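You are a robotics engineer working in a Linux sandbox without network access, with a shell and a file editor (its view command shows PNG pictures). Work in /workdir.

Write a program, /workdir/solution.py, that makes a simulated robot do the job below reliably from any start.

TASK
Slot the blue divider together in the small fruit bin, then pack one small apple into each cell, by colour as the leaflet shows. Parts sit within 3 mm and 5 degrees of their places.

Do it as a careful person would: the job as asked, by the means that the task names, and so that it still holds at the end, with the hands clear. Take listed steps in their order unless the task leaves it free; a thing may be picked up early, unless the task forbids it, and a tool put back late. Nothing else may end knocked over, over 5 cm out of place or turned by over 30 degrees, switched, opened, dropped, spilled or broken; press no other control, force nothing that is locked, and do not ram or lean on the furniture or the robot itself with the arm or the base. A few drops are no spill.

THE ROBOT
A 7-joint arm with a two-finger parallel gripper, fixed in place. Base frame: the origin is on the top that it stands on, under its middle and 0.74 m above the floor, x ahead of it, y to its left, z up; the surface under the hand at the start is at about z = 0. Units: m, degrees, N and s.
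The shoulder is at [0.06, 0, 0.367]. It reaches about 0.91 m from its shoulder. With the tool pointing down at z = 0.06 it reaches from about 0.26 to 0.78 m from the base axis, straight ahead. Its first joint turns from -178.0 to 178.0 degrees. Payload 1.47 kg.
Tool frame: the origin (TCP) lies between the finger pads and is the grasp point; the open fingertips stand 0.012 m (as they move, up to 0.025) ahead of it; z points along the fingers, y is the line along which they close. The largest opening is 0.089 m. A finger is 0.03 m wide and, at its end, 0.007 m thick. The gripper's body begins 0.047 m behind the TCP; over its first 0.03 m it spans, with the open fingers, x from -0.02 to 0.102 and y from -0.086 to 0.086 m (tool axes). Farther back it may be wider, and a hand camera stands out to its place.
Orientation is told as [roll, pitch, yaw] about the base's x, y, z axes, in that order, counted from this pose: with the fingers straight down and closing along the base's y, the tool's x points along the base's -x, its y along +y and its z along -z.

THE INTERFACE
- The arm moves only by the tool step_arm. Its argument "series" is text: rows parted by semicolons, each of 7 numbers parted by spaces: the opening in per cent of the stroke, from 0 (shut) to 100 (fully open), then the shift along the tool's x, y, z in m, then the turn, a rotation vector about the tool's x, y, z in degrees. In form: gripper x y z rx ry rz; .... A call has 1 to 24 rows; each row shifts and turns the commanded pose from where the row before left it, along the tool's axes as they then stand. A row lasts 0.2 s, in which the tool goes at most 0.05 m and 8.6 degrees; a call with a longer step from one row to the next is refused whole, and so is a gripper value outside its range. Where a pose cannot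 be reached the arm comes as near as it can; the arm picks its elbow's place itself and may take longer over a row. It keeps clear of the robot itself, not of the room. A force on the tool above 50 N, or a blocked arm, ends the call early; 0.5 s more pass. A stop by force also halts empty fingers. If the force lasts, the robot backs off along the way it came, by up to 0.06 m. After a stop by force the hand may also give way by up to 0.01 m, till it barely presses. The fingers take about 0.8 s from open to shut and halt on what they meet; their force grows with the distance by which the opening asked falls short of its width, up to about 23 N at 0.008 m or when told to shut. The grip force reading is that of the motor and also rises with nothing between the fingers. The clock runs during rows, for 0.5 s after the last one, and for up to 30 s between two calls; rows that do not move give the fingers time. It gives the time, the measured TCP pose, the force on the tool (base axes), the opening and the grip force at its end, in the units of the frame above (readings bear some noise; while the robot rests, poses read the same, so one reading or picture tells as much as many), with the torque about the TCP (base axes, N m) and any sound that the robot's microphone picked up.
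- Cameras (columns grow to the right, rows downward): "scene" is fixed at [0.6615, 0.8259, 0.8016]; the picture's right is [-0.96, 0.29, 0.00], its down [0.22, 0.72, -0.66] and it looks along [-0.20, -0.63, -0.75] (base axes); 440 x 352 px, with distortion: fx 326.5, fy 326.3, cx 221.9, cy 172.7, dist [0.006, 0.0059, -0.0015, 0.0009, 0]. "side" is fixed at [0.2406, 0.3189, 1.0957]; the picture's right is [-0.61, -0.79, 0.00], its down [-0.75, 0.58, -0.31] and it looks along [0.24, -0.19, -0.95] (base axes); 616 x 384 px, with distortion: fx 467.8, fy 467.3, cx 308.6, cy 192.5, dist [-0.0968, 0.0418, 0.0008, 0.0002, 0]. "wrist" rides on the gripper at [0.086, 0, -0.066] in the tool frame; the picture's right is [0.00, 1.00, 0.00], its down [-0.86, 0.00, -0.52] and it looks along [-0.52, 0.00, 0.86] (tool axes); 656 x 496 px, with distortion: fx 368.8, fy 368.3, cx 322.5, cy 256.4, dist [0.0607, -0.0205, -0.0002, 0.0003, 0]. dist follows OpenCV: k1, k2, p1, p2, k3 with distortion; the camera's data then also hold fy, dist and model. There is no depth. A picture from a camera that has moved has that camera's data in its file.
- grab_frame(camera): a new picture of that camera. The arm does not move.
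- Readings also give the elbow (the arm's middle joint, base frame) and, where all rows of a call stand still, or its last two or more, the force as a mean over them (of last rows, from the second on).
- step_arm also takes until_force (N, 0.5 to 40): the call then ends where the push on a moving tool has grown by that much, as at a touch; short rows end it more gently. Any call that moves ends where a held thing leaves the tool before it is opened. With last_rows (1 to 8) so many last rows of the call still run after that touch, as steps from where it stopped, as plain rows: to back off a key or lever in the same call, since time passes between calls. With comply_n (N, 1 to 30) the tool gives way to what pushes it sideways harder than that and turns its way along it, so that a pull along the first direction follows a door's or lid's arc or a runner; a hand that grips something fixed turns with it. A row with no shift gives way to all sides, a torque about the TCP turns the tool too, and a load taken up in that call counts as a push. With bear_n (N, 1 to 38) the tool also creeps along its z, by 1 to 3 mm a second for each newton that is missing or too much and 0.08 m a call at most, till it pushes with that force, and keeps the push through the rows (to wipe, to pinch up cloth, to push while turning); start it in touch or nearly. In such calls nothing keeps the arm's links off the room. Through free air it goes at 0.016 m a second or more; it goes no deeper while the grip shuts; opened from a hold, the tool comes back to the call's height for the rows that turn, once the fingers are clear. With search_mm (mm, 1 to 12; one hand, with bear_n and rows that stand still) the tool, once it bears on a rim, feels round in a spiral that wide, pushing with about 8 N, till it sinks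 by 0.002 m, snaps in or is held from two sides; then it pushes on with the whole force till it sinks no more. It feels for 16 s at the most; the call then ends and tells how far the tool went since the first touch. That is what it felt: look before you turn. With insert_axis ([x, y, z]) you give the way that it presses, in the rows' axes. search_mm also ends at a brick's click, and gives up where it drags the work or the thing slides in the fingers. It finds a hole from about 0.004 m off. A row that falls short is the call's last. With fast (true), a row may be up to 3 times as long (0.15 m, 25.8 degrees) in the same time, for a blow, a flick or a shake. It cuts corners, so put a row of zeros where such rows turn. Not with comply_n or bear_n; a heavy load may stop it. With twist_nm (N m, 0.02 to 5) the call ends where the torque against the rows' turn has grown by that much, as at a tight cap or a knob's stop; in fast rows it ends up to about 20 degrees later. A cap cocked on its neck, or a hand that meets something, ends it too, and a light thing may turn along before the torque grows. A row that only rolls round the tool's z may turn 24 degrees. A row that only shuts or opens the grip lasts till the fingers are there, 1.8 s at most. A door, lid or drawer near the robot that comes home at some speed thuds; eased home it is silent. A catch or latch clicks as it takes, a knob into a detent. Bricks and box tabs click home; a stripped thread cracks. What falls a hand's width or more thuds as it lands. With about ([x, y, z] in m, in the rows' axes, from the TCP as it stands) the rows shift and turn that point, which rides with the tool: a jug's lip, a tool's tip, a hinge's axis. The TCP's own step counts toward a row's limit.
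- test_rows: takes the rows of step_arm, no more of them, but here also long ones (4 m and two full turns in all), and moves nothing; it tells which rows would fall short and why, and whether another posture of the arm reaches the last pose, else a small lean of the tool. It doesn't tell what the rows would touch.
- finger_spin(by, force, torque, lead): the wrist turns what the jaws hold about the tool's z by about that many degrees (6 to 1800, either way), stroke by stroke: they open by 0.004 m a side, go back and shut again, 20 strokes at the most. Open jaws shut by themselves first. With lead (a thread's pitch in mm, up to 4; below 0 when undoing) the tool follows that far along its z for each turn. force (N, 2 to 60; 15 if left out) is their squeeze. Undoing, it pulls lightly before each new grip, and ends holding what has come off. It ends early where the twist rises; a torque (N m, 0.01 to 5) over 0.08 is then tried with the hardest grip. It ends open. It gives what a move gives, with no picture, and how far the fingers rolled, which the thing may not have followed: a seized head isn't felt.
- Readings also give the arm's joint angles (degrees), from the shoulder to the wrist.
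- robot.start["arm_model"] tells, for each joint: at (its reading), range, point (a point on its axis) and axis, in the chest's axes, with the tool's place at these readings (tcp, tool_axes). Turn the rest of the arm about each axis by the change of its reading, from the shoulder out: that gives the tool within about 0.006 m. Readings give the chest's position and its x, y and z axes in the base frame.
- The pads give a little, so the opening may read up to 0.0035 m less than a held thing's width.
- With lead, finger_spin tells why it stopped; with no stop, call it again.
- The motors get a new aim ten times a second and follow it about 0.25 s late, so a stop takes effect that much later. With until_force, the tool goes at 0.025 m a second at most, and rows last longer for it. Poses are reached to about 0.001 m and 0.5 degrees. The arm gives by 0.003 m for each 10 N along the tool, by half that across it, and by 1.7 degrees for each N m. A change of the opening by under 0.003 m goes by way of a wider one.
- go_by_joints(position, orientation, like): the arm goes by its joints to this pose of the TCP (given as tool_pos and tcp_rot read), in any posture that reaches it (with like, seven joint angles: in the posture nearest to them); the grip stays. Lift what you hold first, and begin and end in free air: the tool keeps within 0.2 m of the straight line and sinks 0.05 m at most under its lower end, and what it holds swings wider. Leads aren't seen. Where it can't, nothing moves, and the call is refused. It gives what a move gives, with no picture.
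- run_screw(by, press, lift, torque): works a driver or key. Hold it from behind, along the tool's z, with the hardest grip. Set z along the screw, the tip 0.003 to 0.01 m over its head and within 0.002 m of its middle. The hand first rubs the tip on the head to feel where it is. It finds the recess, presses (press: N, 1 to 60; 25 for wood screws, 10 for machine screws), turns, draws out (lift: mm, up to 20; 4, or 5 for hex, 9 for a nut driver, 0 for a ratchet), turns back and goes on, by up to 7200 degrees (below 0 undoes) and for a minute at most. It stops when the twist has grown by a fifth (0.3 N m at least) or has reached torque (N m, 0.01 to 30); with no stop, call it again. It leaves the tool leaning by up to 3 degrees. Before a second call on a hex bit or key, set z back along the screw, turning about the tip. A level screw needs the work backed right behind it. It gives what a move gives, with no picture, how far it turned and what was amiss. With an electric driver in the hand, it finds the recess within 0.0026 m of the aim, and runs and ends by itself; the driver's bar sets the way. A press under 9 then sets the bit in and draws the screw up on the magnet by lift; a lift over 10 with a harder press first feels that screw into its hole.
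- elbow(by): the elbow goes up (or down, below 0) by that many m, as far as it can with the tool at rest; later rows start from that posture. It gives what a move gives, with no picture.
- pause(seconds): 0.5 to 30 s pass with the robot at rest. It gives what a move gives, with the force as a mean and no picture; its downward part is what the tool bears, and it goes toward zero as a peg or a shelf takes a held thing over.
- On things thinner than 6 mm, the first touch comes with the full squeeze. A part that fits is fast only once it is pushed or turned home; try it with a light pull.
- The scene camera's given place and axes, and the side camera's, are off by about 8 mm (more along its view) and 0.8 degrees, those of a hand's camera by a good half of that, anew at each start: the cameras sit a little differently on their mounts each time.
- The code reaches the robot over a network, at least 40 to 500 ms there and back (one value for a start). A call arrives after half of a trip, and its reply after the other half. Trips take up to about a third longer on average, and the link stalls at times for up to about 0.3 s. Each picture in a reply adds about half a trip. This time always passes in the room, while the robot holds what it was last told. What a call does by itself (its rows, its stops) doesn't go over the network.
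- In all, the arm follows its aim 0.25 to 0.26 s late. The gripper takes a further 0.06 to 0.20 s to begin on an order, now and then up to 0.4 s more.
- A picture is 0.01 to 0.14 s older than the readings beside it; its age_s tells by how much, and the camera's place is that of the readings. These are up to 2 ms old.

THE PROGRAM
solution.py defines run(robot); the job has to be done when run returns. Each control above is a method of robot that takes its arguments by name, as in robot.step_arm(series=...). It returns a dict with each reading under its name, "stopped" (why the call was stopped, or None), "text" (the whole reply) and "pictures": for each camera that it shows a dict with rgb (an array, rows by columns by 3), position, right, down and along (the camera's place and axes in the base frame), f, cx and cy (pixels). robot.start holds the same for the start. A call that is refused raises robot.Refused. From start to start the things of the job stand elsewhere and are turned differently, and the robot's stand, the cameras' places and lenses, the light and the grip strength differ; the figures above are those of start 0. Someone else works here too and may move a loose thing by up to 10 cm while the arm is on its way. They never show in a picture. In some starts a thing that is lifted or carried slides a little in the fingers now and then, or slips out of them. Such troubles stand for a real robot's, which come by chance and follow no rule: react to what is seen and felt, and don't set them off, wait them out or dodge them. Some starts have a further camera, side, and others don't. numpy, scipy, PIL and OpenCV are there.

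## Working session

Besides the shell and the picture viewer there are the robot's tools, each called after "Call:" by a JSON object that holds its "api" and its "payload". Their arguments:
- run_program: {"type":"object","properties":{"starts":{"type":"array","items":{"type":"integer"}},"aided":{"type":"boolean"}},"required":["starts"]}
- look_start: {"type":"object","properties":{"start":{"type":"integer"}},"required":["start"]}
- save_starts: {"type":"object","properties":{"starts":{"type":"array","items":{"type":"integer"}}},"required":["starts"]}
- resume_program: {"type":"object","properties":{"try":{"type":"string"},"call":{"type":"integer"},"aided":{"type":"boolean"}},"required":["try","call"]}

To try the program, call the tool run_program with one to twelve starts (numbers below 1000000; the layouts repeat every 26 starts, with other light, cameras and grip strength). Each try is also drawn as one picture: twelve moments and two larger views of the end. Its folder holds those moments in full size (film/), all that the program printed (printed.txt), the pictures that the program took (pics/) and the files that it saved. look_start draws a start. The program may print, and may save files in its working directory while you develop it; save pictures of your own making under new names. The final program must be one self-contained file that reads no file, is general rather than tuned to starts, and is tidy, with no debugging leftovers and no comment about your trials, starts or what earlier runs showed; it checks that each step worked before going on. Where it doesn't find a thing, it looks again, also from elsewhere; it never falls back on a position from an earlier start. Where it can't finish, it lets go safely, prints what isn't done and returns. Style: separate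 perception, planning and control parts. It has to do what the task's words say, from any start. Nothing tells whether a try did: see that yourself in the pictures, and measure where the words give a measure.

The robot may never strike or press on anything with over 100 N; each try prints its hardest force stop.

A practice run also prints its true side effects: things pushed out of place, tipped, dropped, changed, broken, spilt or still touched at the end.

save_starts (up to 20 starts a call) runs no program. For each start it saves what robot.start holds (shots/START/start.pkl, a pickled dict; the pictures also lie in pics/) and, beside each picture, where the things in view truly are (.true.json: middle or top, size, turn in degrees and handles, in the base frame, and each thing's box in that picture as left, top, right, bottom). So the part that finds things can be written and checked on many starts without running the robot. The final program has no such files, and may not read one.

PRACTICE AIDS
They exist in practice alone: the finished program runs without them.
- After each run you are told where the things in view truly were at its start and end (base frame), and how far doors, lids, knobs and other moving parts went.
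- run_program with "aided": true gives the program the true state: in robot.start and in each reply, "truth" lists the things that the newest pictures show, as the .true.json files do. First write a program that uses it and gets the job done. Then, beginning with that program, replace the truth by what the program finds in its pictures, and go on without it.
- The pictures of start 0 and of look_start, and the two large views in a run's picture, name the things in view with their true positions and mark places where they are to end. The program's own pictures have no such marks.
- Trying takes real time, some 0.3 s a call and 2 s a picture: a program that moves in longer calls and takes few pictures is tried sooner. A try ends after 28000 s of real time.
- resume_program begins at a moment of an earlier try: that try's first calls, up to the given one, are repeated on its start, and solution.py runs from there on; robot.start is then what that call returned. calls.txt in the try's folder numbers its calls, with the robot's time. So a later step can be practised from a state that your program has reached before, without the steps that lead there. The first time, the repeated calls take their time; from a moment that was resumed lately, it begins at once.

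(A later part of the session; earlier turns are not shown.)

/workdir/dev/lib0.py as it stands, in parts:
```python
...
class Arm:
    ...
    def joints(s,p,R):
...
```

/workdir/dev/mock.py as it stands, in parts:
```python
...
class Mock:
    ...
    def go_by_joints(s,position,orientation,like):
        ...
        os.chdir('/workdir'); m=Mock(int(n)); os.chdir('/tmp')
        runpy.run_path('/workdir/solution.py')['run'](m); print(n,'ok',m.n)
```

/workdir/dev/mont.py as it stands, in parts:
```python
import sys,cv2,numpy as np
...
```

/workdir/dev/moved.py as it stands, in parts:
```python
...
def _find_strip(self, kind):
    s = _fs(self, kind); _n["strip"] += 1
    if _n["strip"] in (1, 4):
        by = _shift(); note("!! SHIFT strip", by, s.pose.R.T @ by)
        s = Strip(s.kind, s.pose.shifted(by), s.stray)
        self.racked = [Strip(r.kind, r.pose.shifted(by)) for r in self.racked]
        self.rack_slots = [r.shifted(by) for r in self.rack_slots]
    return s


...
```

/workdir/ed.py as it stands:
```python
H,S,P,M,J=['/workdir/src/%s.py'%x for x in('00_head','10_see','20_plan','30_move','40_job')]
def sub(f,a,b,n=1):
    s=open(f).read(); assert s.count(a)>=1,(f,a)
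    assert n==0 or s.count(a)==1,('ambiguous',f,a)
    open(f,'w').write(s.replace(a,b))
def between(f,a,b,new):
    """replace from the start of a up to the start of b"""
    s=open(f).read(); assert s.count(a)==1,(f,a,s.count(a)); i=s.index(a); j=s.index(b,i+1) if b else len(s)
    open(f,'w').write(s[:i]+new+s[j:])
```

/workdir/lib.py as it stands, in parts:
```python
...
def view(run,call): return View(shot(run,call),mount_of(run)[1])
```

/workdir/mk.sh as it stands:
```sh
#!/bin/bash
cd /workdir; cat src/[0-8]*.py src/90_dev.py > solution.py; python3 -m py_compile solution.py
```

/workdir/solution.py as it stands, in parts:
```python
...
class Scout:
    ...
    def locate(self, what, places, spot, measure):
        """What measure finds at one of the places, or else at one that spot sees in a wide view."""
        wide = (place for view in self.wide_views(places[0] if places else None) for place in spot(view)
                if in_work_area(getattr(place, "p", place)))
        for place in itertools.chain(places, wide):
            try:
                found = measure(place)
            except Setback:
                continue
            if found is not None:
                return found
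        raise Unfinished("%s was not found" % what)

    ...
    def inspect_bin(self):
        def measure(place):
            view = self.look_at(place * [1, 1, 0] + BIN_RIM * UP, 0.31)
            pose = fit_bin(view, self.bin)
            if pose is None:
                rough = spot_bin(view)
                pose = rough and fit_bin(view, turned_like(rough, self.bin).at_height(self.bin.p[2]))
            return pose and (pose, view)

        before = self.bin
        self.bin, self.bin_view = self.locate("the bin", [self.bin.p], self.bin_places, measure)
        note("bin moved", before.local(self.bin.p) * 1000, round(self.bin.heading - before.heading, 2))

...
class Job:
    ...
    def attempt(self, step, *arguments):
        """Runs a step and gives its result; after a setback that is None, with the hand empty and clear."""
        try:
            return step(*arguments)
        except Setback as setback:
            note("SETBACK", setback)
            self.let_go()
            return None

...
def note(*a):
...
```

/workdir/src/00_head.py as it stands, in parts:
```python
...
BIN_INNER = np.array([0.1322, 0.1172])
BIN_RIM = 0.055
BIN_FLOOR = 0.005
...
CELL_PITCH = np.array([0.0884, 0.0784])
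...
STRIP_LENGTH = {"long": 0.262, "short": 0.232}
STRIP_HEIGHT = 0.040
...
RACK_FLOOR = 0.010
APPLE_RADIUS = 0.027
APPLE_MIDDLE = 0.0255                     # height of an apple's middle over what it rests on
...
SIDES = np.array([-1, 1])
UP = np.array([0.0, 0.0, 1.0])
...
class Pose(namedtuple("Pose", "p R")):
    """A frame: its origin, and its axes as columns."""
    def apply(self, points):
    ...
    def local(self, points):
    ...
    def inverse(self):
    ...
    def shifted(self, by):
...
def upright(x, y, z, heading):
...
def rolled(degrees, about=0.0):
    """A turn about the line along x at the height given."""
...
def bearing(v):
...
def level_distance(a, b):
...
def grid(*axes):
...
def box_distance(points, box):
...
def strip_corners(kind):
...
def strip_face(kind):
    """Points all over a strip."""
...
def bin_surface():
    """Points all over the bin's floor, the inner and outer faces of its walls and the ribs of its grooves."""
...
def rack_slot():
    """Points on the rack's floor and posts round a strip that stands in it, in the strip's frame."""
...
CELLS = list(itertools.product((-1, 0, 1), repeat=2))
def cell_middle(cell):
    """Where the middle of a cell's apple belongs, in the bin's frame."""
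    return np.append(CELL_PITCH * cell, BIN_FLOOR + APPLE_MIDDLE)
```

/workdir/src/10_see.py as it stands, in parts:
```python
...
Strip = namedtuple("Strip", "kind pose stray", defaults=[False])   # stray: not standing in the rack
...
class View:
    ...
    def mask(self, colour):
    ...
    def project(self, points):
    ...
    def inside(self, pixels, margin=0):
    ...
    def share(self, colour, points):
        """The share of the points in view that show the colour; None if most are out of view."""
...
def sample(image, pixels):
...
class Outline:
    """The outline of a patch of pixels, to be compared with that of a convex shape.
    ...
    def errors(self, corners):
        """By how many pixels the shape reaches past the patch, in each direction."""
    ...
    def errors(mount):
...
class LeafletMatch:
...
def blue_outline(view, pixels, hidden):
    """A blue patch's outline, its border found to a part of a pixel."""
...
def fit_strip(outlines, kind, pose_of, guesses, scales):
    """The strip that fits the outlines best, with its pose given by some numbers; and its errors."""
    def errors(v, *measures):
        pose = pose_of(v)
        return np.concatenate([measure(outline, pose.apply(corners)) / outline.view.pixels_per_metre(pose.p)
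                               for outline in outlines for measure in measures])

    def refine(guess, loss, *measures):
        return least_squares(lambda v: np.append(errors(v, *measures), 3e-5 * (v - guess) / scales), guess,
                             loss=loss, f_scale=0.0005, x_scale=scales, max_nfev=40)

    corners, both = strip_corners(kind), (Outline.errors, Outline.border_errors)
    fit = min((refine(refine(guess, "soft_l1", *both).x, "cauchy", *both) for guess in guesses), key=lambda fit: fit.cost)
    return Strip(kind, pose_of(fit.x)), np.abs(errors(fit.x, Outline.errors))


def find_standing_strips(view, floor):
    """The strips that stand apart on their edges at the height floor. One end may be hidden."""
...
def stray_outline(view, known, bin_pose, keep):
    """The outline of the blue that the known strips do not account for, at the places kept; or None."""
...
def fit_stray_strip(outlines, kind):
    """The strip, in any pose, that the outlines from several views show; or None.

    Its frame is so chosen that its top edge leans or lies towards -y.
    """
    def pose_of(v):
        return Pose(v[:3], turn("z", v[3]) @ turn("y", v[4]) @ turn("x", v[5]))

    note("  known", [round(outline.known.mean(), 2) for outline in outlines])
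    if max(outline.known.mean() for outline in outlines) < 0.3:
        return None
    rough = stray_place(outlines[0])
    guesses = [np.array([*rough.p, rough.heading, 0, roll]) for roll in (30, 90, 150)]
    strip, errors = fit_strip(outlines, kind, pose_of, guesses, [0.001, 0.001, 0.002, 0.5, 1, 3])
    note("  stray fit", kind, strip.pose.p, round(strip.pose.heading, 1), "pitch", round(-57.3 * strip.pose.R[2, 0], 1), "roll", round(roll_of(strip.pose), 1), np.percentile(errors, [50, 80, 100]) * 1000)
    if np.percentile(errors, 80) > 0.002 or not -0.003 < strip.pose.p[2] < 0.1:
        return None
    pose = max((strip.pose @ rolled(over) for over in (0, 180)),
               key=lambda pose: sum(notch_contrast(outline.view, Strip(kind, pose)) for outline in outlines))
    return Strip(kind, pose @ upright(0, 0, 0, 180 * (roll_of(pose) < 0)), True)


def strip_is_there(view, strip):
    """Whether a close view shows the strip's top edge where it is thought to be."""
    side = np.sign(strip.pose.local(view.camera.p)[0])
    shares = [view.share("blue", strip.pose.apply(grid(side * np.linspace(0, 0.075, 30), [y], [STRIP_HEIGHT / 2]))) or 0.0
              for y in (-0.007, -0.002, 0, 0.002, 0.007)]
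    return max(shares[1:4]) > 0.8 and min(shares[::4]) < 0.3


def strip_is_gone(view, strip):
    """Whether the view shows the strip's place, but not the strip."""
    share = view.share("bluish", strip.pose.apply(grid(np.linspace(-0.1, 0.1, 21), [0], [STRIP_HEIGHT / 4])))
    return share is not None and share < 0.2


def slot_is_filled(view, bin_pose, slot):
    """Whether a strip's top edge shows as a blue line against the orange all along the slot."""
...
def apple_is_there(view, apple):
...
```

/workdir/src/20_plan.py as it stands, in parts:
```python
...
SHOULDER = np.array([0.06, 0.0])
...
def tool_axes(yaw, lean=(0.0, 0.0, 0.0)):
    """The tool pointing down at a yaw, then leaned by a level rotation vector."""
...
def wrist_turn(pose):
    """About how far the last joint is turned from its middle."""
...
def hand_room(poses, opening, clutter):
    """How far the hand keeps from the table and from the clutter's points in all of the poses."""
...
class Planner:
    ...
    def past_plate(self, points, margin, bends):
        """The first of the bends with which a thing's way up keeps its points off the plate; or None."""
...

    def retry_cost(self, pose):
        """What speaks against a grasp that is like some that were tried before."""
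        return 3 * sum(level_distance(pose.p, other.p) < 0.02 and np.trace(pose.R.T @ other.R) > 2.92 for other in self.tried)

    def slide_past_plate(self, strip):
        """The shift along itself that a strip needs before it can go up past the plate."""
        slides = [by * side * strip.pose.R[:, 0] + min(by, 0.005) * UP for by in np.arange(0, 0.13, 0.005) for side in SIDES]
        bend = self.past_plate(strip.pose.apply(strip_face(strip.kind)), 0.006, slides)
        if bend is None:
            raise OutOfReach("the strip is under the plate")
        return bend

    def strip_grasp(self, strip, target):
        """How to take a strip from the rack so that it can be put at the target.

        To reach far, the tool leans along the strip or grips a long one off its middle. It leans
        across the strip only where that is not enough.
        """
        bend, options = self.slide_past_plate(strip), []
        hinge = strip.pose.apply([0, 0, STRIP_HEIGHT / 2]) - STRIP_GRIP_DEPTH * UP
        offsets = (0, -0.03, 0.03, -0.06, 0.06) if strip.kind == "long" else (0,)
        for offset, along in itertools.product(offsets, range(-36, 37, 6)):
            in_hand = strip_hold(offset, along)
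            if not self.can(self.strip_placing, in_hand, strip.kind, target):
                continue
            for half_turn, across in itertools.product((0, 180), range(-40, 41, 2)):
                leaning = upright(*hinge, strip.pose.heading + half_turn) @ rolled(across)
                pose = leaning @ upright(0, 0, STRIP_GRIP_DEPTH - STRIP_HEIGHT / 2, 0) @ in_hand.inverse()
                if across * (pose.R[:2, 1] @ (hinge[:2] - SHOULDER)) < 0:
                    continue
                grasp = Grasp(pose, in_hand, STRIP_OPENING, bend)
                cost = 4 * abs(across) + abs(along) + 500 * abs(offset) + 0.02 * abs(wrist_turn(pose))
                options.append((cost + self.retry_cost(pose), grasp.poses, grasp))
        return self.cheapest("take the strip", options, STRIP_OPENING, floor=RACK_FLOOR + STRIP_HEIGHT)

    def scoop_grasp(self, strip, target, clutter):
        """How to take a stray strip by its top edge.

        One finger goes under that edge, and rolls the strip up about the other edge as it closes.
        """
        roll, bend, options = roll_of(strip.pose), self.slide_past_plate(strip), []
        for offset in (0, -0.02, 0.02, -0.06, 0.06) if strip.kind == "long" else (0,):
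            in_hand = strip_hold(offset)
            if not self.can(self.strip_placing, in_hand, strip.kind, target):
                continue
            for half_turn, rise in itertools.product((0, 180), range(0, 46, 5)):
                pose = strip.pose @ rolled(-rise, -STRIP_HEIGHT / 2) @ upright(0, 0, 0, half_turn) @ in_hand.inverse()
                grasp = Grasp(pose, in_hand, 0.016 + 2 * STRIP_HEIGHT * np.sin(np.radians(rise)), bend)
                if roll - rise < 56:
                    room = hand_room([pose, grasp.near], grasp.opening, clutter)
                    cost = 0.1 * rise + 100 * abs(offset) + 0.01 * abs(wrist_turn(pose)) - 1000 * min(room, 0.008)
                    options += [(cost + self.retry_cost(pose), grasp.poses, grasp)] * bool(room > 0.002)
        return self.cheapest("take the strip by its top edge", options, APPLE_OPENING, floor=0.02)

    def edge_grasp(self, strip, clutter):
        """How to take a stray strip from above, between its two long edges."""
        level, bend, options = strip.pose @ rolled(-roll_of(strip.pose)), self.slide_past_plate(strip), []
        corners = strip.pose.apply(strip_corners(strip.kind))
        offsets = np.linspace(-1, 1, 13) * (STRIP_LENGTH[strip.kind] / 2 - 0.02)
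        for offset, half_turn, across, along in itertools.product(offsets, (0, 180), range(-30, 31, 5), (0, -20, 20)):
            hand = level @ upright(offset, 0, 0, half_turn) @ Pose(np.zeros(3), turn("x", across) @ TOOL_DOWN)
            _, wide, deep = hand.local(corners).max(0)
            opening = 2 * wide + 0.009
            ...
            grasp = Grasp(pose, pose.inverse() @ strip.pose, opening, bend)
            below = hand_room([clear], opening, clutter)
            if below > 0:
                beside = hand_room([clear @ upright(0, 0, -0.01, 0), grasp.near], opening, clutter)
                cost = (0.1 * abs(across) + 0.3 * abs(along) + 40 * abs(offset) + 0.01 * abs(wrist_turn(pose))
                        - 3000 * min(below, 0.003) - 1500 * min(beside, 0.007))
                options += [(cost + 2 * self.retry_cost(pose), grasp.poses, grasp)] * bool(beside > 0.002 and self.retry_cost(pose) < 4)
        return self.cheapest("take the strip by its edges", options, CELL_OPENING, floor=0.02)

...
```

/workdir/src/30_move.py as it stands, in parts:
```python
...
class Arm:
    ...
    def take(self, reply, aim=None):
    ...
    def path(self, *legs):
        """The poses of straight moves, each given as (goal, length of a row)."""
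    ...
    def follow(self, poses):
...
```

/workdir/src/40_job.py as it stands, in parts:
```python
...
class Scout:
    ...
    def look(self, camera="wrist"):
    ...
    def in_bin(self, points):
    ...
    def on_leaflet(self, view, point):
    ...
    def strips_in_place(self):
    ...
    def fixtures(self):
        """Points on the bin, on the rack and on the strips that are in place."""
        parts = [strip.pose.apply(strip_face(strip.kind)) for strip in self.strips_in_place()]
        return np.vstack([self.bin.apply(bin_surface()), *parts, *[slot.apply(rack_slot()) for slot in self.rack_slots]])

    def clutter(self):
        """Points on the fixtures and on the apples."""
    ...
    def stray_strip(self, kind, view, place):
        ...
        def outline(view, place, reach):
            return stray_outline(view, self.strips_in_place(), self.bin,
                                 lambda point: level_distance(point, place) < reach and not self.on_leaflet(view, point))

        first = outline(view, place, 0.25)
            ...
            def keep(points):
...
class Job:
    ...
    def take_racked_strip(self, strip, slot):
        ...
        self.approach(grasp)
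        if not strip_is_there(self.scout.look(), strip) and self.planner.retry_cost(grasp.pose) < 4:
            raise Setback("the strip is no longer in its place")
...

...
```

Call:
{"api": "run_program", "payload": {"starts": [52090], "aided": true}}

```text
start 52090: the program ran to its end; ended at 70 s after 26 calls; force stops 0; side effects: none; picture: runs/034_start52090/film.png
truly, at the start (base frame, m): small fruit bin middle [0.289, -0.248, 0.028], turned -103.0 degrees; long divider strip middle [0.355, 0.175, 0.03], turned -7.0 degrees; short divider strip middle [0.348, 0.122, 0.03], turned -7.0 degrees; long divider strip middle [0.341, 0.068, 0.03], turned -7.0 degrees; short divider strip middle [0.335, 0.014, 0.03], turned -7.0 degrees; small apple middle [0.229, -0.525, 0.03], turned 101.0 degrees; small apple middle [0.245, -0.604, 0.029], turned 168.0 degrees; small apple middle [0.26, -0.682, 0.029], turned -125.0 degrees; small apple middle [0.308, -0.51, 0.029], turned -58.0 degrees; small apple middle [0.322, -0.588, 0.03], turned 9.0 degrees; small apple middle [0.337, -0.668, 0.029], turned 76.0 degrees; small apple middle [0.387, -0.496, 0.03], turned 143.0 degrees; small apple middle [0.403, -0.574, 0.029], turned -150.0 degrees; small apple middle [0.417, -0.652, 0.03], turned -83.0 degrees; packing leaflet middle [0.595, -0.186, 0.133], turned -85.0 degrees; strip rack middle [0.345, 0.095, 0.012], turned -97.0 degrees
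truly, at the end (base frame, m): small fruit bin middle [0.289, -0.248, 0.028], turned -103.0 degrees; long divider strip middle [0.355, 0.175, 0.03], turned -7.0 degrees; short divider strip middle [0.348, 0.122, 0.03], turned -7.0 degrees; long divider strip middle [0.341, 0.068, 0.03], turned -7.0 degrees; short divider strip middle [0.335, 0.014, 0.03], turned -7.0 degrees; small apple middle [0.229, -0.525, 0.03], turned 101.0 degrees; small apple middle [0.245, -0.604, 0.029], turned 168.0 degrees; small apple middle [0.26, -0.682, 0.029], turned -125.0 degrees; small apple middle [0.308, -0.51, 0.029], turned -58.0 degrees; small apple middle [0.322, -0.588, 0.03], turned 9.0 degrees; small apple middle [0.337, -0.668, 0.029], turned 76.0 degrees; small apple middle [0.387, -0.496, 0.03], turned 143.0 degrees; small apple middle [0.403, -0.574, 0.029], turned -150.0 degrees; small apple middle [0.417, -0.652, 0.03], turned -83.0 degrees; packing leaflet middle [0.595, -0.186, 0.133], turned -85.0 degrees
```

```bash
cd /workdir && cat runs/034*/log.txt | cut -c1-250; cat runs/034*/printed.txt | tail -5
```

```text
[2 3s] new goal [-47.6805   0.3251   0.2781 -10.6995   2.0422 -10.8088]
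[4 10s] strayed polar [-57.94   0.39   0.19 -10.25   1.88  -9.82] joints [-165.3   23.1  102.4  149.8  -40.1   31.5   17.8] stray [-107.   30.  102.   -2.  -45.    7.   33.] None
[6 14s] goal polar [-49.47   0.28   0.27 -12.55   4.71 -21.59] joints [-175.3   91.   124.4  168.9  -68.2   78.7   32.8] stray [-123.  147.  125.   -6.  -76.   39.   54.] None
[8 22s] ready polar [-49.41   0.36   0.36 -89.81  -0.    -0.2 ] joints [-49.2 -22.6  -0.1 133.8  -0.1  68.7 -89.8] stray [ 0.  0. -0.  0. -0.  0.  0.] None
[10 27s] strayed polar [-57.98   0.39   0.19 -10.28   1.8   -9.94] joints [ -0.4 -12.8 -61.3 152.  -20.4  25.7   3.5] stray [ 58.  -6. -61.  -1. -25.   2.  18.] None
[12 31s] goal polar [-49.13   0.28   0.27 -12.33   4.7  -21.49] joints [  95.8   63.5 -145.1  171.7   50.8   55.2  -50.6] stray [ 147.  119. -144.   -3.   43.   16.  -30.] None
[14 37s] ready polar [-49.14   0.36   0.36 -90.04   0.1   -0.1 ] joints [-46.5 -22.6  -2.4 133.6  -0.8  68.9 -89.3] stray [ 3. -0. -2.  0. -1.  0.  1.] None
[16 43s] strayed polar [-57.96   0.39   0.19 -10.28   1.94  -9.61] joints [-164.    25.5  101.   149.5  -43.2   33.2   19.9] stray [-106.   32.  101.   -3.  -48.    8.   35.] None
[18 47s] goal polar [-49.22   0.28   0.27 -12.26   4.48 -21.95] joints [-175.3   91.6  125.   169.3  -68.2   79.    33.1] stray [-124.  148.  126.   -6.  -76.   39.   53.] None
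[20 53s] ready polar [-49.22   0.36   0.36 -89.92  -0.1   -0.1 ] joints [-46.1 -22.5  -2.7 133.6  -1.2  68.8 -88.7] stray [ 3.  0. -3.  0. -1. -0.  1.] None
[22 60s] strayed polar [-57.99   0.39   0.19 -10.29   1.8   -9.94] joints [  56.9   14.9 -112.1  150.8   32.7   28.5  -35.1] stray [ 115.   21. -112.   -2.   28.    4.  -20.] None
[24 63s] goal polar [-49.34   0.28   0.27 -12.58   4.98 -21.43] joints [  94.7   64.1 -144.7  171.7   51.7   56.1  -51.7] stray [ 147.  120. -144.   -4.   44.   16.  -30.] None
[26 70s] ready polar [-49.4    0.36   0.36 -90.3    0.2    0.  ] joints [-46.6 -22.6  -2.6 133.6  -0.8  68.9 -89.6] stray [ 3. -0. -3.  0. -1.  0.  1.] None
```

```bash
cd /workdir && for s in 52080 52081 52086 52090; do echo $s; grep -E "gripped strip" runs/032_start$s/log.txt | cut -c1-140 | head -4; done; cat show.py | head -30; cat lib.py | head -60
```

```text
52080
[33 51s] gripped strip 0.0028 [-0.1861  0.     20.9486] polar [22.2076  0.2887  0.0507 -8.3103  0.      0.    ]
[132 222s] gripped strip 0.0025 [-0.1266  0.     21.6405] polar [33.1793  0.3142  0.0523  2.7648 -5.0067  0.5702]
[203 327s] gripped strip 0.0026 [ 1.042   0.     21.5533] polar [23.7524  0.3305  0.0506 -6.6689  0.      0.    ]
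[292 477s] gripped strip 0.0028 [ 0.4143  0.     21.1482] polar [23.9456  0.3303  0.0507 -6.3867  0.      0.    ]
52081
[66 99s] gripped strip 0.0029 [-0.5236  0.     20.9062] polar [-15.4091   0.6191   0.0507  52.3096   0.       0.    ]
[104 163s] gripped strip 0.0028 [-0.3032  0.     21.4062] polar [-9.994   0.7078  0.0507 57.7693  0.      0.    ]
[151 239s] gripped strip 0.0028 [-0.017   0.     20.5205] polar [-18.4673   0.5791   0.0507  49.4107   0.       0.    ]
[188 302s] gripped strip 0.0026 [-1.1413  0.     20.2911] polar [-12.1307   0.669    0.0504  55.7088   0.       0.    ]
52086
[43 78s] gripped strip 0.0031 [ 0.2177  0.     20.6162] polar [-26.9367   0.6778   0.0507  45.2469   0.       0.    ]
[80 150s] gripped strip 0.003 [-2.0752  0.     19.531 ] polar [-20.9137   0.7566   0.0501  51.1938 -14.0269 -11.2804]
[130 247s] gripped strip 0.0029 [ 1.4163  0.     20.9369] polar [ -30.2067    0.6423    0.0507 -138.033     0.        0.    ]
[168 324s] gripped strip 0.0027 [ 0.2817  0.     21.4248] polar [-23.8035   0.7184   0.0507  48.4207   0.       0.    ]
52090
[47 81s] gripped strip 0.0028 [ 0.8763  0.     20.4449] polar [13.649   0.2897  0.0504 21.0536  0.      0.    ]
[83 151s] gripped strip 0.0027 [ 0.935   0.     20.7351] polar [30.6513  0.3434  0.0505 38.0756  0.      0.    ]
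[138 248s] gripped strip 0.0028 [-0.4214  0.     19.3351] polar [ 3.0458  0.2748  0.0505 10.4781  0.      0.    ]
[154 273s] gripped strip 0.003 [ 0.3846  0.     20.0554] polar [ 3.1267  0.2736  0.0504 10.6148  0.      0.    ]
"""show.py cols scale run:call,call ..."""
import sys,subprocess
from lib import picfile
fs=[picfile(a.split(':')[0],int(c)) for a in sys.argv[3:] for c in a.split(':')[1].split(',')]
subprocess.run(['python3','/workdir/mont.py','/tmp/m.png',sys.argv[1],sys.argv[2]]+fs)
"""offline helpers"""
import glob,json,cv2,numpy as np,pickle
np.set_printoptions(precision=4,suppress=True,linewidth=200)
src="".join(open(f).read() for f in sorted(glob.glob('/workdir/src/[0-8]*.py')))
def note(*a): print(*a)
exec(compile(src,'sol','exec'),globals())
def pic(run,n,cam='wrist'):
    f=glob.glob(f'/workdir/runs/{run}*/pics/{n:03d}_{cam}.png')[0]
    d=json.load(open(f[:-3]+'json')); d['rgb']=cv2.imread(f)[...,::-1].copy(); return d
def start(s): return pickle.load(open(f'/workdir/shots/{s}/start.pkl','rb'))
def picfile(run,call):
    d=glob.glob(f'/workdir/runs/{run}')[0]
    g=[int(l.split()[0]) for l in open(d+'/calls.txt') if 'grab_frame' in l]
    fs=sorted([f for f in glob.glob(d+'/pics/*.png') if '/000_' not in f],key=lambda f:int(f.split('/')[-1].split('_')[0]))
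    g=g[len(g)-len(fs):]
    return fs[max(i for i,c in enumerate(g) if c<=call)]
def shot(run,call):
    f=picfile(run,call); d=json.load(open(f[:-3]+'json')); d['rgb']=cv2.imread(f)[...,::-1].copy(); return d
def mount_of(run):
    l=[l for l in open(f'/workdir/runs/{run}/log.txt') if '] bin [' in l][0]
    import re; p=re.findall(r'\[([^\[\]]*)\]',l); h=float(l.split(']')[2].split('[')[0])
    return upright(*np.array(p[1].split(),float),h), np.array(p[2].split(),float)
def view(run,call): return View(shot(run,call),mount_of(run)[1])
```

```bash
cd /workdir && python3 show.py 3 0.6 032_start52080:31 032_start52081:65,150 032_start52086:79,129 032_start52090:82
```

```text
(no output)
```

View /tmp/m.png

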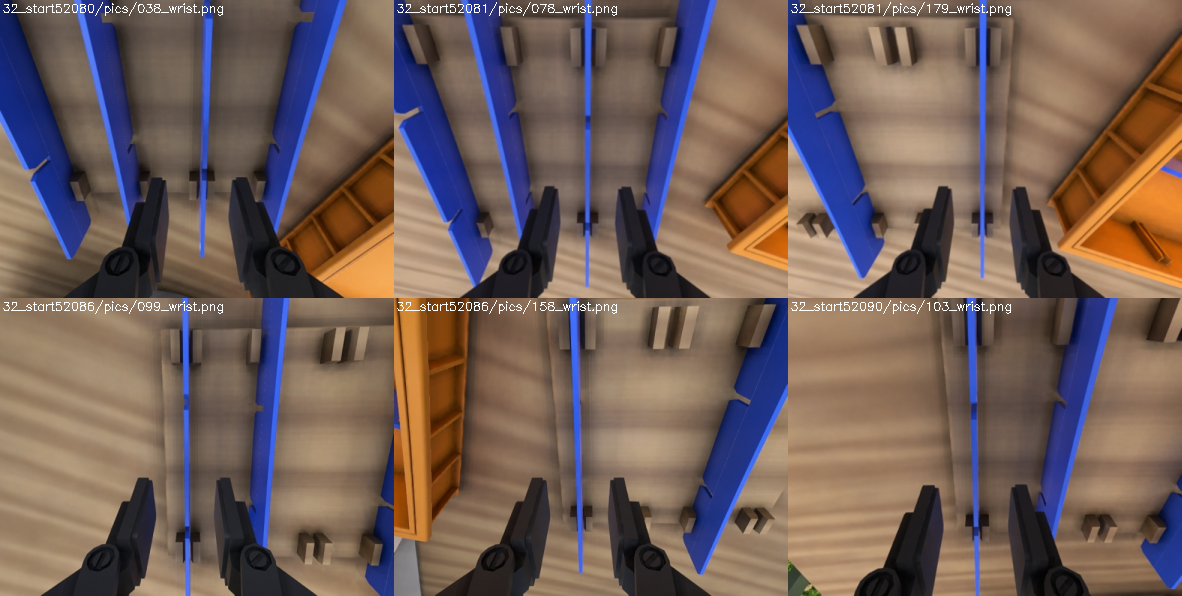

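```bash
cd /workdir && python3 - <<'E'
from ed import *
between(S,'def strip_is_there(view, strip):','def strip_is_gone','''def strip_is_there(view, strip):
    """Whether a close view shows the strip's top edge, and its far end if that is in sight, where they are thought to be."""
    def edge(along, across):
        return strip.pose.apply(grid(np.sign(strip.pose.local(view.camera.p)[0]) * np.array(along), across, [STRIP_HEIGHT / 2]))

    shares = [view.share("blue", edge(np.linspace(0, 0.075, 30), [y])) or 0.0 for y in (-0.007, -0.002, 0, 0.002, 0.007)]
    for past_end in (-0.012, 0.008):
        pixels = view.project(edge([-STRIP_LENGTH[strip.kind] / 2 - past_end], np.linspace(-0.005, 0.005, 11)))
        if view.inside(pixels, 2).all() and not sample(view.plate, pixels).any():
            if sample(view.mask("bluish"), pixels).any() != (past_end < 0):
                return False
    return max(shares[1:4]) > 0.8 and min(shares[::4]) < 0.3


''')
E
cat > /tmp/e1.py <<'E'
import sys; sys.path.insert(0,'/workdir')
from lib import *
import re,os
from numpy import array
res=Counter()
for d in sorted(glob.glob('/workdir/runs/02[0167]_*')+glob.glob('/workdir/runs/032_*')):
    run=os.path.basename(d); last=None; stray=False
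    for l in open(d+'/log.txt'):
        c=int(l[1:].split()[0]) if l[0]=='[' else None
        if '] strips [' in l:
            last=eval(l.split('] strips ')[1].replace('np.float64','')); stray=False
        if 'stray fit' in l or 'SHIFT strip' in l: stray=True
        if 'gripped strip' in l and last and not stray:
            v=view(run,c-2)
            ss=[Strip(s[0],upright(*(s[1]-0.02*UP),s[2])@rolled(s[3] if len(s)>3 else 0)@upright(0,0,0.02,0)) for s in last]
            s=min(ss,key=lambda s:abs(s.pose.local(v.camera.p+0.12*v.camera.R[:,2])[1]))
            r=[bool(strip_is_there(v,s._replace(pose=s.pose@upright(x,0,0,0)))) for x in (0,-0.025,0.025)]
            r.append(bool(strip_is_there(v,s._replace(kind='long' if s.kind=='short' else 'short'))))
            res[s.kind,r[0],sum(r[1:3]),r[3]]+=1
            if not r[0]: print(run,c-2,s.kind)
for k in sorted(res): print(k,res[k])
E
python3 /tmp/e1.py
```

```text
020_start52010 42 long
020_start52016 102 short
020_start52020 65 long
020_start52020 115 short
021_start52026 104 short
021_start52026 137 short
021_start52040 144 short
021_start52041 100 short
021_start52041 135 short
021_start52045 103 short
021_start52045 138 short
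027_start52067 139 short
027_start52067 176 short
027_start52077 215 short
('long', False, 0, False) 2
('long', True, 0, False) 12
('long', True, 1, False) 27
('long', True, 1, True) 12
('long', True, 2, True) 16
('short', False, 0, False) 12
('short', True, 0, False) 26
('short', True, 1, False) 7
('short', True, 1, True) 3
('short', True, 2, True) 3
```

```bash
cd /workdir && python3 show.py 4 0.5 020_start52016:102 020_start52020:65,115 021_start52026:104 021_start52040:144 021_start52041:100 027_start52067:139 027_start52077:215
```

```text
(no output)
```

View /tmp/m.png

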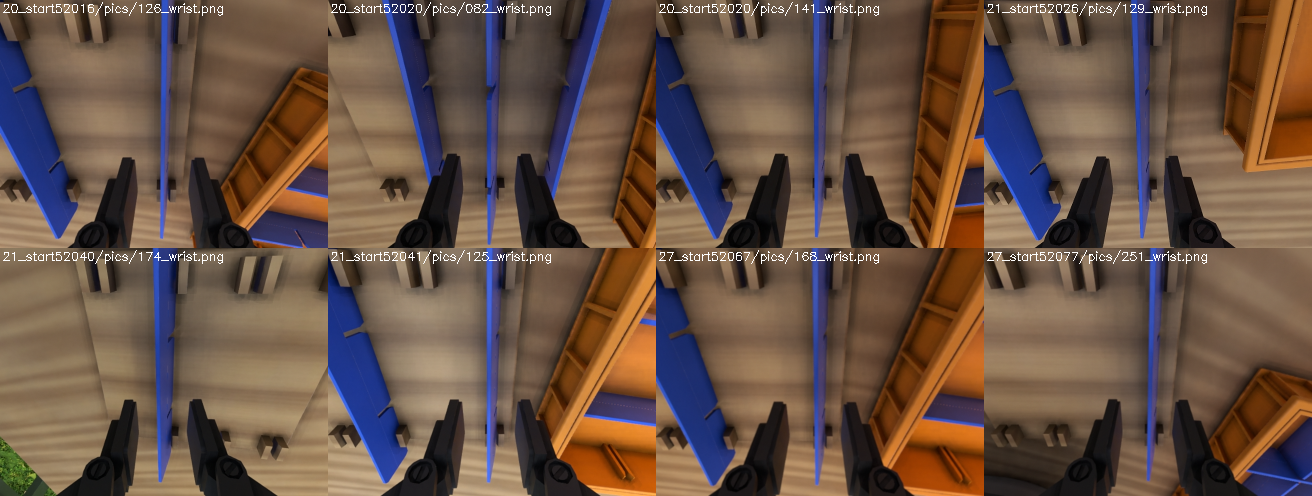

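```bash
cd /workdir && python3 - <<'E'
s=open('/tmp/e1.py').read()
s=s.replace("if not r[0]: print(run,c-2,s.kind)","""if not r[0]:
                sg=np.sign(s.pose.local(v.camera.p)[0])
                ed=lambda a,y:s.pose.apply(grid(sg*np.array(a),y,[0.02]))
                sh=[round(v.share('blue',ed(np.linspace(0,.075,30),[y])) or 0,1) for y in (-0.007,-0.002,0,0.002,0.007)]
                L=STRIP_LENGTH[s.kind]/2
                print(run,c-2,s.kind,s.pose.local(v.camera.p),sh,[int(sample(v.mask('bluish'),v.project(ed([-L-e],np.linspace(-.005,.005,11)))).any()) for e in np.arange(-0.012,0.0161,0.004)])""")
s=s.replace("'/workdir/runs/02[0167]_*')+glob.glob('/workdir/runs/032_*'","'/workdir/runs/02[17]_*'")
open('/tmp/e2.py','w').write(s)
E
python3 /tmp/e2.py
```

```text
021_start52026 104 short [ 0.0861 -0.0304  0.127 ] [0.1, 0, 0, 0, 0] [1, 1, 1, 0, 0, 0, 0, 0]
021_start52026 137 short [-0.0855  0.0677  0.1121] [0, 0, 0, 0, 1.0] [1, 1, 1, 0, 0, 0, 0, 0]
021_start52040 144 short [-0.0871  0.0405  0.128 ] [0, 0, 0, 0.1, 1.0] [1, 1, 1, 0, 0, 0, 0, 0]
021_start52041 100 short [-0.0851  0.0256  0.1294] [0, 0, 0, 0, 0.0] [1, 1, 1, 0, 0, 0, 0, 0]
021_start52041 135 short [ 0.0277 -0.0694  0.1401] [1.0, 0.1, 0, 0, 0] [1, 1, 1, 1, 1, 1, 1, 1]
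021_start52045 103 short [-0.0885  0.0258  0.1324] [0, 0, 0, 0, 0.6] [1, 1, 1, 0, 0, 0, 0, 0]
021_start52045 138 short [ 0.0883 -0.053   0.1248] [1.0, 0, 0, 0, 0] [1, 1, 1, 0, 0, 0, 0, 0]
027_start52067 139 short [-0.0843  0.0229  0.1264] [0, 0, 0, 0, 0] [1, 1, 1, 0, 0, 0, 0, 0]
027_start52067 176 short [ 0.0434 -0.0775  0.1263] [1.0, 0, 0, 0, 0] [1, 1, 1, 1, 1, 1, 1, 1]
027_start52077 215 short [-0.0883  0.0219  0.1307] [0, 0, 0, 0, 0.0] [1, 1, 1, 0, 0, 0, 0, 0]
('long', True, 0, False) 2
('long', True, 1, False) 12
('long', True, 1, True) 9
('long', True, 2, True) 8
('short', False, 0, False) 10
('short', True, 0, False) 10
('short', True, 1, False) 4
('short', True, 1, True) 1
('short', True, 2, True) 1
```

```bash
cd /workdir && grep -E "^\[(13[0-9]|14[01]) " runs/027_start52067/log.txt | cut -c1-300; sed -n 132,142p runs/027_start52067/calls.txt; grep -E "^\[(9[0-9]|10[0-6]) " runs/021_start52026/log.txt | cut -c1-300
```

```text
[131 206s] bin moved [-0.2296  0.0944  0.    ] 0.01
[133 214s] pressed 0.0 -0.7
[135 217s]   joints [ -9.3641   0.9535  17.6527  -0.7391 -13.5485   3.1989   5.2029]
[136 217s] strips [('short', array([0.7738, 0.3755, 0.0297]), 144.1, 10), ('short', array([0.7108, 0.2886, 0.0298]), 144.1, 9)]
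[141 226s] gripped strip 0.003 [ 0.8306  0.     21.7448] polar [24.0309  0.7145  0.0503 59.948   0.      0.    ]
132 210.1 s step_arm
133 213.5 s step_arm
134 214.7 s step_arm
135 217.4 s step_arm
136 217.6 s grab_frame
137 220.2 s step_arm
138 221.4 s step_arm
139 221.5 s grab_frame
140 224.2 s step_arm
141 225.8 s step_arm
142 225.9 s grab_frame
[90 162s]   truth in hand [-0.      0.0004  0.0214] tilt 0
[93 168s]   joints [ 41.5313   1.3036 -42.1343   0.419    3.9786  -1.4165  -2.7581] True
[95 170s] bin moved [-0.0097  0.07    0.    ] -0.01
[97 178s] pressed 0.0 -1.0
[99 182s]   joints [-15.2529   2.2666  21.317   -0.0319 -17.4178  -1.0826   9.9395] True
[101 183s] strips [('short', array([0.7052, 0.4354, 0.03  ]), -52.6, -10), ('short', array([0.619 , 0.3697, 0.03  ]), -52.6, -11)]
[106 195s] gripped strip 0.0028 [ 0.4932  0.     20.2868] polar [33.5057  0.6739  0.0503 86.1087  0.      0.    ]
```

```bash
cd /workdir && sed -i 's/upright(\*(s\[1\]-0.02\*UP),s\[2\])@rolled(s\[3\] if len(s)>3 else 0)@upright(0,0,0.02,0)/upright(*s[1],s[2])@rolled(s[3] if len(s)>3 else 0)/' /tmp/e1.py /tmp/e2.py && python3 /tmp/e1.py; python3 /tmp/e2.py | head -5
```

```text
('long', True, 0, False) 13
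('long', True, 1, False) 29
('long', True, 1, True) 11
('long', True, 2, True) 16
('short', True, 0, False) 32
('short', True, 1, False) 11
('short', True, 1, True) 3
('short', True, 2, True) 5
('long', True, 0, False) 2
('long', True, 1, False) 13
('long', True, 1, True) 8
('long', True, 2, True) 8
('short', True, 0, False) 16
```

```bash
cd /workdir && python3 - <<'E'
from ed import *
sub(J,'''        before = self.bin
        self.bin, self.bin_view''','''        before = self.bin  # DEV
        self.bin, self.bin_view''')
sub(J,'''            note("SETBACK", setback)
''','''            note("SETBACK", setback)
            print("Looking again, because %s." % setback)
''')
sub(J,'''            except Setback as setback:
                note("THREADING", setback)
''','''            except Setback:
                note("THREADING", __import__("sys").exc_info()[1])
''')
E
cat > mkfinal.py <<'E'
import ast, glob, re, py_compile
lines = []
for f in sorted(glob.glob('/workdir/src/[0-8]*.py')):
    lines += [l for l in open(f) if not l.lstrip().startswith('note(') and not l.rstrip().endswith('# DEV')]
text = re.sub(r'\n{4,}', '\n\n\n', ''.join(lines)).rstrip() + '\n'
open('/workdir/solution.py', 'w').write(text)
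py_compile.compile('/workdir/solution.py', doraise=True)
tree = ast.parse(text)
used = [n.id for n in ast.walk(tree) if isinstance(n, ast.Name) and isinstance(n.ctx, ast.Load)] + [n.attr for n in ast.walk(tree) if isinstance(n, ast.Attribute) and isinstance(n.ctx, ast.Load)]
defined = [n.name for n in ast.walk(tree) if isinstance(n, (ast.FunctionDef, ast.ClassDef))] + [n.id for n in ast.walk(tree) if isinstance(n, ast.Name) and isinstance(n.ctx, ast.Store)] + [n.attr for n in ast.walk(tree) if isinstance(n, ast.Attribute) and isinstance(n.ctx, ast.Store)] + [a.asname or a.name for n in ast.walk(tree) if isinstance(n, (ast.Import, ast.ImportFrom)) for a in n.names]
print('unused:', sorted({d for d in defined if d not in used and not d.startswith('_') and d != 'run'}))
for fn in ast.walk(tree):
    if isinstance(fn, ast.FunctionDef):
        loads = {n.id for n in ast.walk(fn) if isinstance(n, ast.Name) and isinstance(n.ctx, ast.Load)}
        stores = {n.id for n in ast.walk(fn) if isinstance(n, ast.Name) and isinstance(n.ctx, ast.Store)} | {a.arg for a in fn.args.args}
        if stores - loads - {'_', 'self'}: print(fn.name, 'unused', stores - loads - {'_', 'self'})
import builtins
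args = {a.arg for n in ast.walk(tree) if isinstance(n, ast.arguments) for a in n.args + n.kwonlyargs + [x for x in (n.vararg, n.kwarg) if x]} | {n.name for n in ast.walk(tree) if isinstance(n, ast.ExceptHandler)}
print('undefined:', {n.id for n in ast.walk(tree) if isinstance(n, ast.Name) and isinstance(n.ctx, ast.Load)} - set(defined) - args - set(dir(builtins)))
print('lines', text.count('\n'), 'long:', [(i + 1, len(l)) for i, l in enumerate(text.split('\n')) if len(l) > 120])
E
python3 mkfinal.py; awk 'length>120 {print NR": "$0}' solution.py
```

```text
unused: []
undefined: set()
lines 2128 long: [(416, 122), (632, 122), (649, 121), (675, 121), (706, 125), (708, 128), (710, 121), (924, 122), (1001, 122), (1187, 126), (1191, 125), (1257, 136), (1267, 122), (1275, 122), (1304, 125), (1499, 123), (1680, 122), (1700, 121), (1709, 125), (1728, 121), (1766, 130), (1846, 129), (2079, 124)]
416:     for (half, z, channel, inset, step), axis, side in itertools.product(kinds[:2 if reach <= 4 else 1], (0, 1), (-1, 1)):
632:     fit = min((refine(refine(guess, "soft_l1", *both).x, "cauchy", *both) for guess in guesses), key=lambda fit: fit.cost)
649:         long, short = (fit_strip(outlines, kind, pose_of, guesses, [0.001, 0.001, 0.5, 2]) for kind in ("long", "short"))
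675:     return blue_outline(view, np.vstack([pixels for pixels in patches if len(pixels) > 0.12 * len(patches[0])]), covered)
706:     """Whether a close view shows the strip's top edge, and its far end if that is in sight, where they are thought to be."""
708:         return strip.pose.apply(grid(np.sign(strip.pose.local(view.camera.p)[0]) * np.array(along), across, [STRIP_HEIGHT / 2]))
710:     shares = [view.share("blue", edge(np.linspace(0, 0.075, 30), [y])) or 0.0 for y in (-0.007, -0.002, 0, 0.002, 0.007)]
924:     return Pose(np.append(SHOULDER, z) + radius * axes[:, 0], tool_axes(180 + around - wrist, axes @ [lean_x, lean_y, 0]))
1001:     return [bin_pose @ upright(*sides * (BIN_INNER - 0.04), BIN_RIM, bearing(sides) - 90) for sides in grid(SIDES, SIDES)]
1187:         return 3 * sum(level_distance(pose.p, other.p) < 0.02 and np.trace(pose.R.T @ other.R) > 2.92 for other in self.tried)
1191:         slides = [by * side * strip.pose.R[:, 0] + min(by, 0.005) * UP for by in np.arange(0, 0.13, 0.005) for side in SIDES]
1257:                 options += [(cost + 2 * self.retry_cost(pose), grasp.poses, grasp)] * bool(beside > 0.002 and self.retry_cost(pose) < 4)
1267:             room = box_distance(flat.local(clutter[clutter[:, 2] > chord.p[2] + 0.001]), (corners.min(0), corners.max(0)))
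1275:         poses = [target @ upright(0, 0, 0, half_turn) @ in_hand.inverse() for target in targets for half_turn in (0, 180)]
1304:                 bend = self.past_plate(apple.middle, APPLE_RADIUS + 0.003, np.arange(0, 0.041, 0.004)[:, None] * (back + UP))
1499:             self.take(self.robot.go_by_joints(position=goal.p.tolist(), orientation=angles.tolist(), like=joints.tolist()))
1680:         return {tuple(np.clip(np.round(self.bin.local(apple.middle)[:2] / CELL_PITCH), -1, 1).astype(int).tolist()): apple
1700:         return np.vstack([self.bin.apply(bin_surface()), *parts, *[slot.apply(rack_slot()) for slot in self.rack_slots]])
1709:         strips = [strip for strip in find_standing_strips(view, self.bin.p[2] + RACK_FLOOR) if not self.in_bin(strip.pose.p)]
1728:                                  lambda point: level_distance(point, place) < reach and not self.on_leaflet(view, point))
1766:             places += [np.mean([pose.p for pose in [strip.pose for strip in self.racked] or self.rack_slots], axis=0), self.bin.p]
1846:         self.arm.follow(self.arm.path(*[(self.arm.aim.shifted(by), step) for by, step in zip(grasp.lift, (0.005, 0.005, 0.02))]))
2079:             if apple_is_there(self.scout.look(), apple) or (before and level_distance(before.middle, apple.middle) < 0.002):
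```

```bash
cd /workdir && python3 - <<'E'
from ed import *
sub(S,'''    for (half, z, channel, inset, step), axis, side in itertools.product(kinds[:2 if reach <= 4 else 1], (0, 1), (-1, 1)):
''','''    kinds = kinds if reach <= 4 else kinds[:1]
    for (half, z, channel, inset, step), axis, side in itertools.product(kinds, (0, 1), SIDES):
''')
sub(S,'''    fit = min((refine(refine(guess, "soft_l1", *both).x, "cauchy", *both) for guess in guesses), key=lambda fit: fit.cost)
''','''    fit = min((refine(refine(guess, "soft_l1").x, "cauchy") for guess in guesses), key=lambda fit: fit.cost)
''')
sub(S,'''    def errors(v, *measures):
''','''    def errors(v, measures=(Outline.errors, Outline.border_errors)):
''')
sub(S,'''    def refine(guess, loss, *measures):
        return least_squares(lambda v: np.append(errors(v, *measures), 3e-5''','''    def refine(guess, loss):
        return least_squares(lambda v: np.append(errors(v), 3e-5''')
sub(S,'''    corners, both = strip_corners(kind), (Outline.errors, Outline.border_errors)
''','''    corners = strip_corners(kind)
''')
sub(S,'np.abs(errors(fit.x, Outline.errors))','np.abs(errors(fit.x, [Outline.errors]))')
sub(S,'''        long, short = (fit_strip(outlines, kind, pose_of, guesses, [0.001, 0.001, 0.5, 2]) for kind in ("long", "short"))
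''','''        long, short = (fit_strip(outlines, kind, pose_of, guesses, [0.001, 0.001, 0.5, 2]) for kind in STRIP_LENGTH)
''')
sub(S,'''    return blue_outline(view, np.vstack([pixels for pixels in patches if len(pixels) > 0.12 * len(patches[0])]), covered)
''','''    large = [pixels for pixels in patches if len(pixels) > 0.12 * len(patches[0])]
    return blue_outline(view, np.vstack(large), covered)
''')
between(S,'def strip_is_there(view, strip):','    for past_end','''def strip_is_there(view, strip):
    """Whether a close view shows the strip's top edge where it is thought to be, and its far end if in sight."""
    def edge(along, across):
        return strip.pose.apply(grid(near_side * np.array(along), across, [STRIP_HEIGHT / 2]))

    near_side = np.sign(strip.pose.local(view.camera.p)[0])
''')
sub(S,'''    return max(shares[1:4]) > 0.8 and''','''    shares = [view.share("blue", edge(np.linspace(0, 0.075, 30), [across])) or 0.0
              for across in (-0.007, -0.002, 0, 0.002, 0.007)]
    return max(shares[1:4]) > 0.8 and''')
sub(P,'''    return Pose(np.append(SHOULDER, z) + radius * axes[:, 0], tool_axes(180 + around - wrist, axes @ [lean_x, lean_y, 0]))
''','''    place = np.append(SHOULDER, z) + radius * axes[:, 0]
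    return Pose(place, tool_axes(180 + around - wrist, axes @ [lean_x, lean_y, 0]))
''')
sub(P,'''    return [bin_pose @ upright(*sides * (BIN_INNER - 0.04), BIN_RIM, bearing(sides) - 90) for sides in grid(SIDES, SIDES)]
''','''    return [bin_pose @ upright(*sides * (BIN_INNER - 0.04), BIN_RIM, bearing(sides) - 90)
            for sides in grid(SIDES, SIDES)]
''')
between(P,'    def retry_cost(self, pose):','    def slide_past_plate','''    def times_tried(self, pose):
        """How many of the grasps so far were like this one."""
        return sum(level_distance(pose.p, other.p) < 0.02 and np.trace(pose.R.T @ other.R) > 2.92
                   for other in self.tried)

''')
sub(P,'''        slides = [by * side * strip.pose.R[:, 0] + min(by, 0.005) * UP for by in np.arange(0, 0.13, 0.005) for side in SIDES]
''','''        slides = [by * side * strip.pose.R[:, 0] + min(by, 0.005) * UP
                  for by in np.arange(0, 0.13, 0.005) for side in SIDES]
''')
sub(P,'''                if roll - rise < 56:
                    room = hand_room([pose, grasp.near], grasp.opening, clutter)
                    cost = 0.1 * rise + 100 * abs(offset) + 0.01 * abs(wrist_turn(pose)) - 1000 * min(room, 0.008)
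                    options += [(cost + self.retry_cost(pose), grasp.poses, grasp)] * bool(room > 0.002)
''','''                room = hand_room([pose, grasp.near], grasp.opening, clutter) if roll - rise < 56 else 0.0
                if room > 0.002:
                    cost = 0.1 * rise + 100 * abs(offset) + 0.01 * abs(wrist_turn(pose)) - 1000 * min(room, 0.008)
                    options.append(self.option(cost, grasp))
''')
sub(P,'''            below = hand_room([clear], opening, clutter)
            if below > 0:
                beside = hand_room([clear @ upright(0, 0, -0.01, 0), grasp.near], opening, clutter)
                cost = (0.1 * abs(across) + 0.3 * abs(along) + 40 * abs(offset) + 0.01 * abs(wrist_turn(pose))
                        - 3000 * min(below, 0.003) - 1500 * min(beside, 0.007))
                options += [(cost + 2 * self.retry_cost(pose), grasp.poses, grasp)] * bool(beside > 0.002 and self.retry_cost(pose) < 4)
''','''            below = hand_room([clear], opening, clutter)
            beside = hand_room([clear @ upright(0, 0, -0.01, 0), grasp.near], opening, clutter) if below > 0 else 0.0
            if beside > 0.002:
                cost = (0.1 * abs(across) + 0.3 * abs(along) + 40 * abs(offset) + 0.01 * abs(wrist_turn(pose))
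                        - 3000 * min(below, 0.003) - 1500 * min(beside, 0.007))
                options.append(self.option(cost / 2, grasp))
''')
sub(P,'options.append((cost + self.retry_cost(pose), grasp.poses, grasp))','options.append(self.option(cost, grasp))',0)
sub(P,'''    def slide_past_plate(self, strip):''','''    def option(self, cost, grasp):
        """The grasp as an option to choose from; it costs more each time that it has been tried."""
        return cost + 3 * self.times_tried(grasp.pose), grasp.poses, grasp

    def slide_past_plate(self, strip):''')
sub(J,'self.planner.retry_cost(grasp.pose) < 4','self.planner.times_tried(grasp.pose) < 2')
sub(P,'''            room = box_distance(flat.local(clutter[clutter[:, 2] > chord.p[2] + 0.001]), (corners.min(0), corners.max(0)))
''','''            over_rim = clutter[clutter[:, 2] > chord.p[2] + 0.001]
            room = box_distance(flat.local(over_rim), (corners.min(0), corners.max(0)))
''')
sub(P,'''        poses = [target @ upright(0, 0, 0, half_turn) @ in_hand.inverse() for target in targets for half_turn in (0, 180)]
''','''        poses = [target @ upright(0, 0, 0, half_turn) @ in_hand.inverse()
                 for target in targets for half_turn in (0, 180)]
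''')
sub(P,'''                bend = self.past_plate(apple.middle, APPLE_RADIUS + 0.003, np.arange(0, 0.041, 0.004)[:, None] * (back + UP))
''','''                bends = np.outer(np.arange(0, 0.041, 0.004), back + UP)
                bend = self.past_plate(apple.middle, APPLE_RADIUS + 0.003, bends)
''')
sub(M,'''            self.take(self.robot.go_by_joints(position=goal.p.tolist(), orientation=angles.tolist(), like=joints.tolist()))
''','''            self.take(self.robot.go_by_joints(
                position=goal.p.tolist(), orientation=angles.tolist(), like=joints.tolist()))
''')
sub(J,'''        return {tuple(np.clip(np.round(self.bin.local(apple.middle)[:2] / CELL_PITCH), -1, 1).astype(int).tolist()): apple
                for apple in sorted(apples, key=lambda apple: len(apple.outline)) if self.in_bin(apple.middle)}
''','''        apples.sort(key=lambda apple: len(apple.outline))
        return {cell_at(self.bin.local(apple.middle)): apple for apple in apples if self.in_bin(apple.middle)}
''')
sub(H,'''    return np.append(CELL_PITCH * cell, BIN_FLOOR + APPLE_MIDDLE)
''','''    return np.append(CELL_PITCH * cell, BIN_FLOOR + APPLE_MIDDLE)


def cell_at(point):
    return min(CELLS, key=lambda cell: level_distance(cell_middle(cell), point))
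''')
sub(J,'''        parts = [strip.pose.apply(strip_face(strip.kind)) for strip in self.strips_in_place()]
        return np.vstack([self.bin.apply(bin_surface()), *parts, *[slot.apply(rack_slot()) for slot in self.rack_slots]])
''','''        strips = [strip.pose.apply(strip_face(strip.kind)) for strip in self.strips_in_place()]
        rack = [slot.apply(rack_slot()) for slot in self.rack_slots]
        return np.vstack([self.bin.apply(bin_surface()), *rack, *strips])
''')
sub(J,'''        strips = [strip for strip in find_standing_strips(view, self.bin.p[2] + RACK_FLOOR) if not self.in_bin(strip.pose.p)]
''','''        strips = find_standing_strips(view, self.bin.p[2] + RACK_FLOOR)
        strips = [strip for strip in strips if not self.in_bin(strip.pose.p)]
''')
sub(J,'''            return stray_outline(view, self.strips_in_place(), self.bin,
                                 lambda point: level_distance(point, place) < reach and not self.on_leaflet(view, point))
''','''            def keep(point):
                return level_distance(point, place) < reach and not self.on_leaflet(view, point)

            return stray_outline(view, self.strips_in_place(), self.bin, keep)
''')
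sub(J,'''            places += [np.mean([pose.p for pose in [strip.pose for strip in self.racked] or self.rack_slots], axis=0), self.bin.p]
''','''            in_rack = [strip.pose for strip in self.racked] or self.rack_slots
            places += [np.mean([pose.p for pose in in_rack], axis=0), self.bin.p]
''')
sub(J,'''        self.arm.follow(self.arm.path(*[(self.arm.aim.shifted(by), step) for by, step in zip(grasp.lift, (0.005, 0.005, 0.02))]))
''','''        legs = zip(map(self.arm.aim.shifted, grasp.lift), (0.005, 0.005, 0.02))
        self.arm.follow(self.arm.path(*legs))
''')
sub(J,'''            if apple_is_there(self.scout.look(), apple) or (before and level_distance(before.middle, apple.middle) < 0.002):
''','''            found_twice = before is not None and level_distance(before.middle, apple.middle) < 0.002
            if found_twice or apple_is_there(self.scout.look(), apple):
''')
E
python3 mkfinal.py; grep -n retry_cost src/*.py; python3 /tmp/e1.py; python3 /tmp/p1.py "range(3)" | tail -5; ./mk.sh
```

```text
unused: []
undefined: set()
lines 2155 long: []
('long', True, 0, False) 13
('long', True, 1, False) 29
('long', True, 1, True) 11
('long', True, 2, True) 16
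('short', True, 0, False) 32
('short', True, 1, False) 11
('short', True, 1, True) 3
('short', True, 2, True) 5
 0 (  0,  0, 0) (  0, 26, 0) (  0,  0, 0) (  0, 12, 0) | 10  5  0  0  0  0  0  0  0 3.9 5.9 s
 1 ( 12, -0, 0) ( 30,  6, 6) (  0,  0, 0) ( 36, -0, 0) |  0  0  0  0  0  0  0  0  0 3.4 6.0 s
 2 (  0,  0, 0) (  0,  0, 0) (  0,  0, 0) (  0,  0, 0)p10 |  0  0  0  0  0  0  0  0 10 2.2 5.7 s
```

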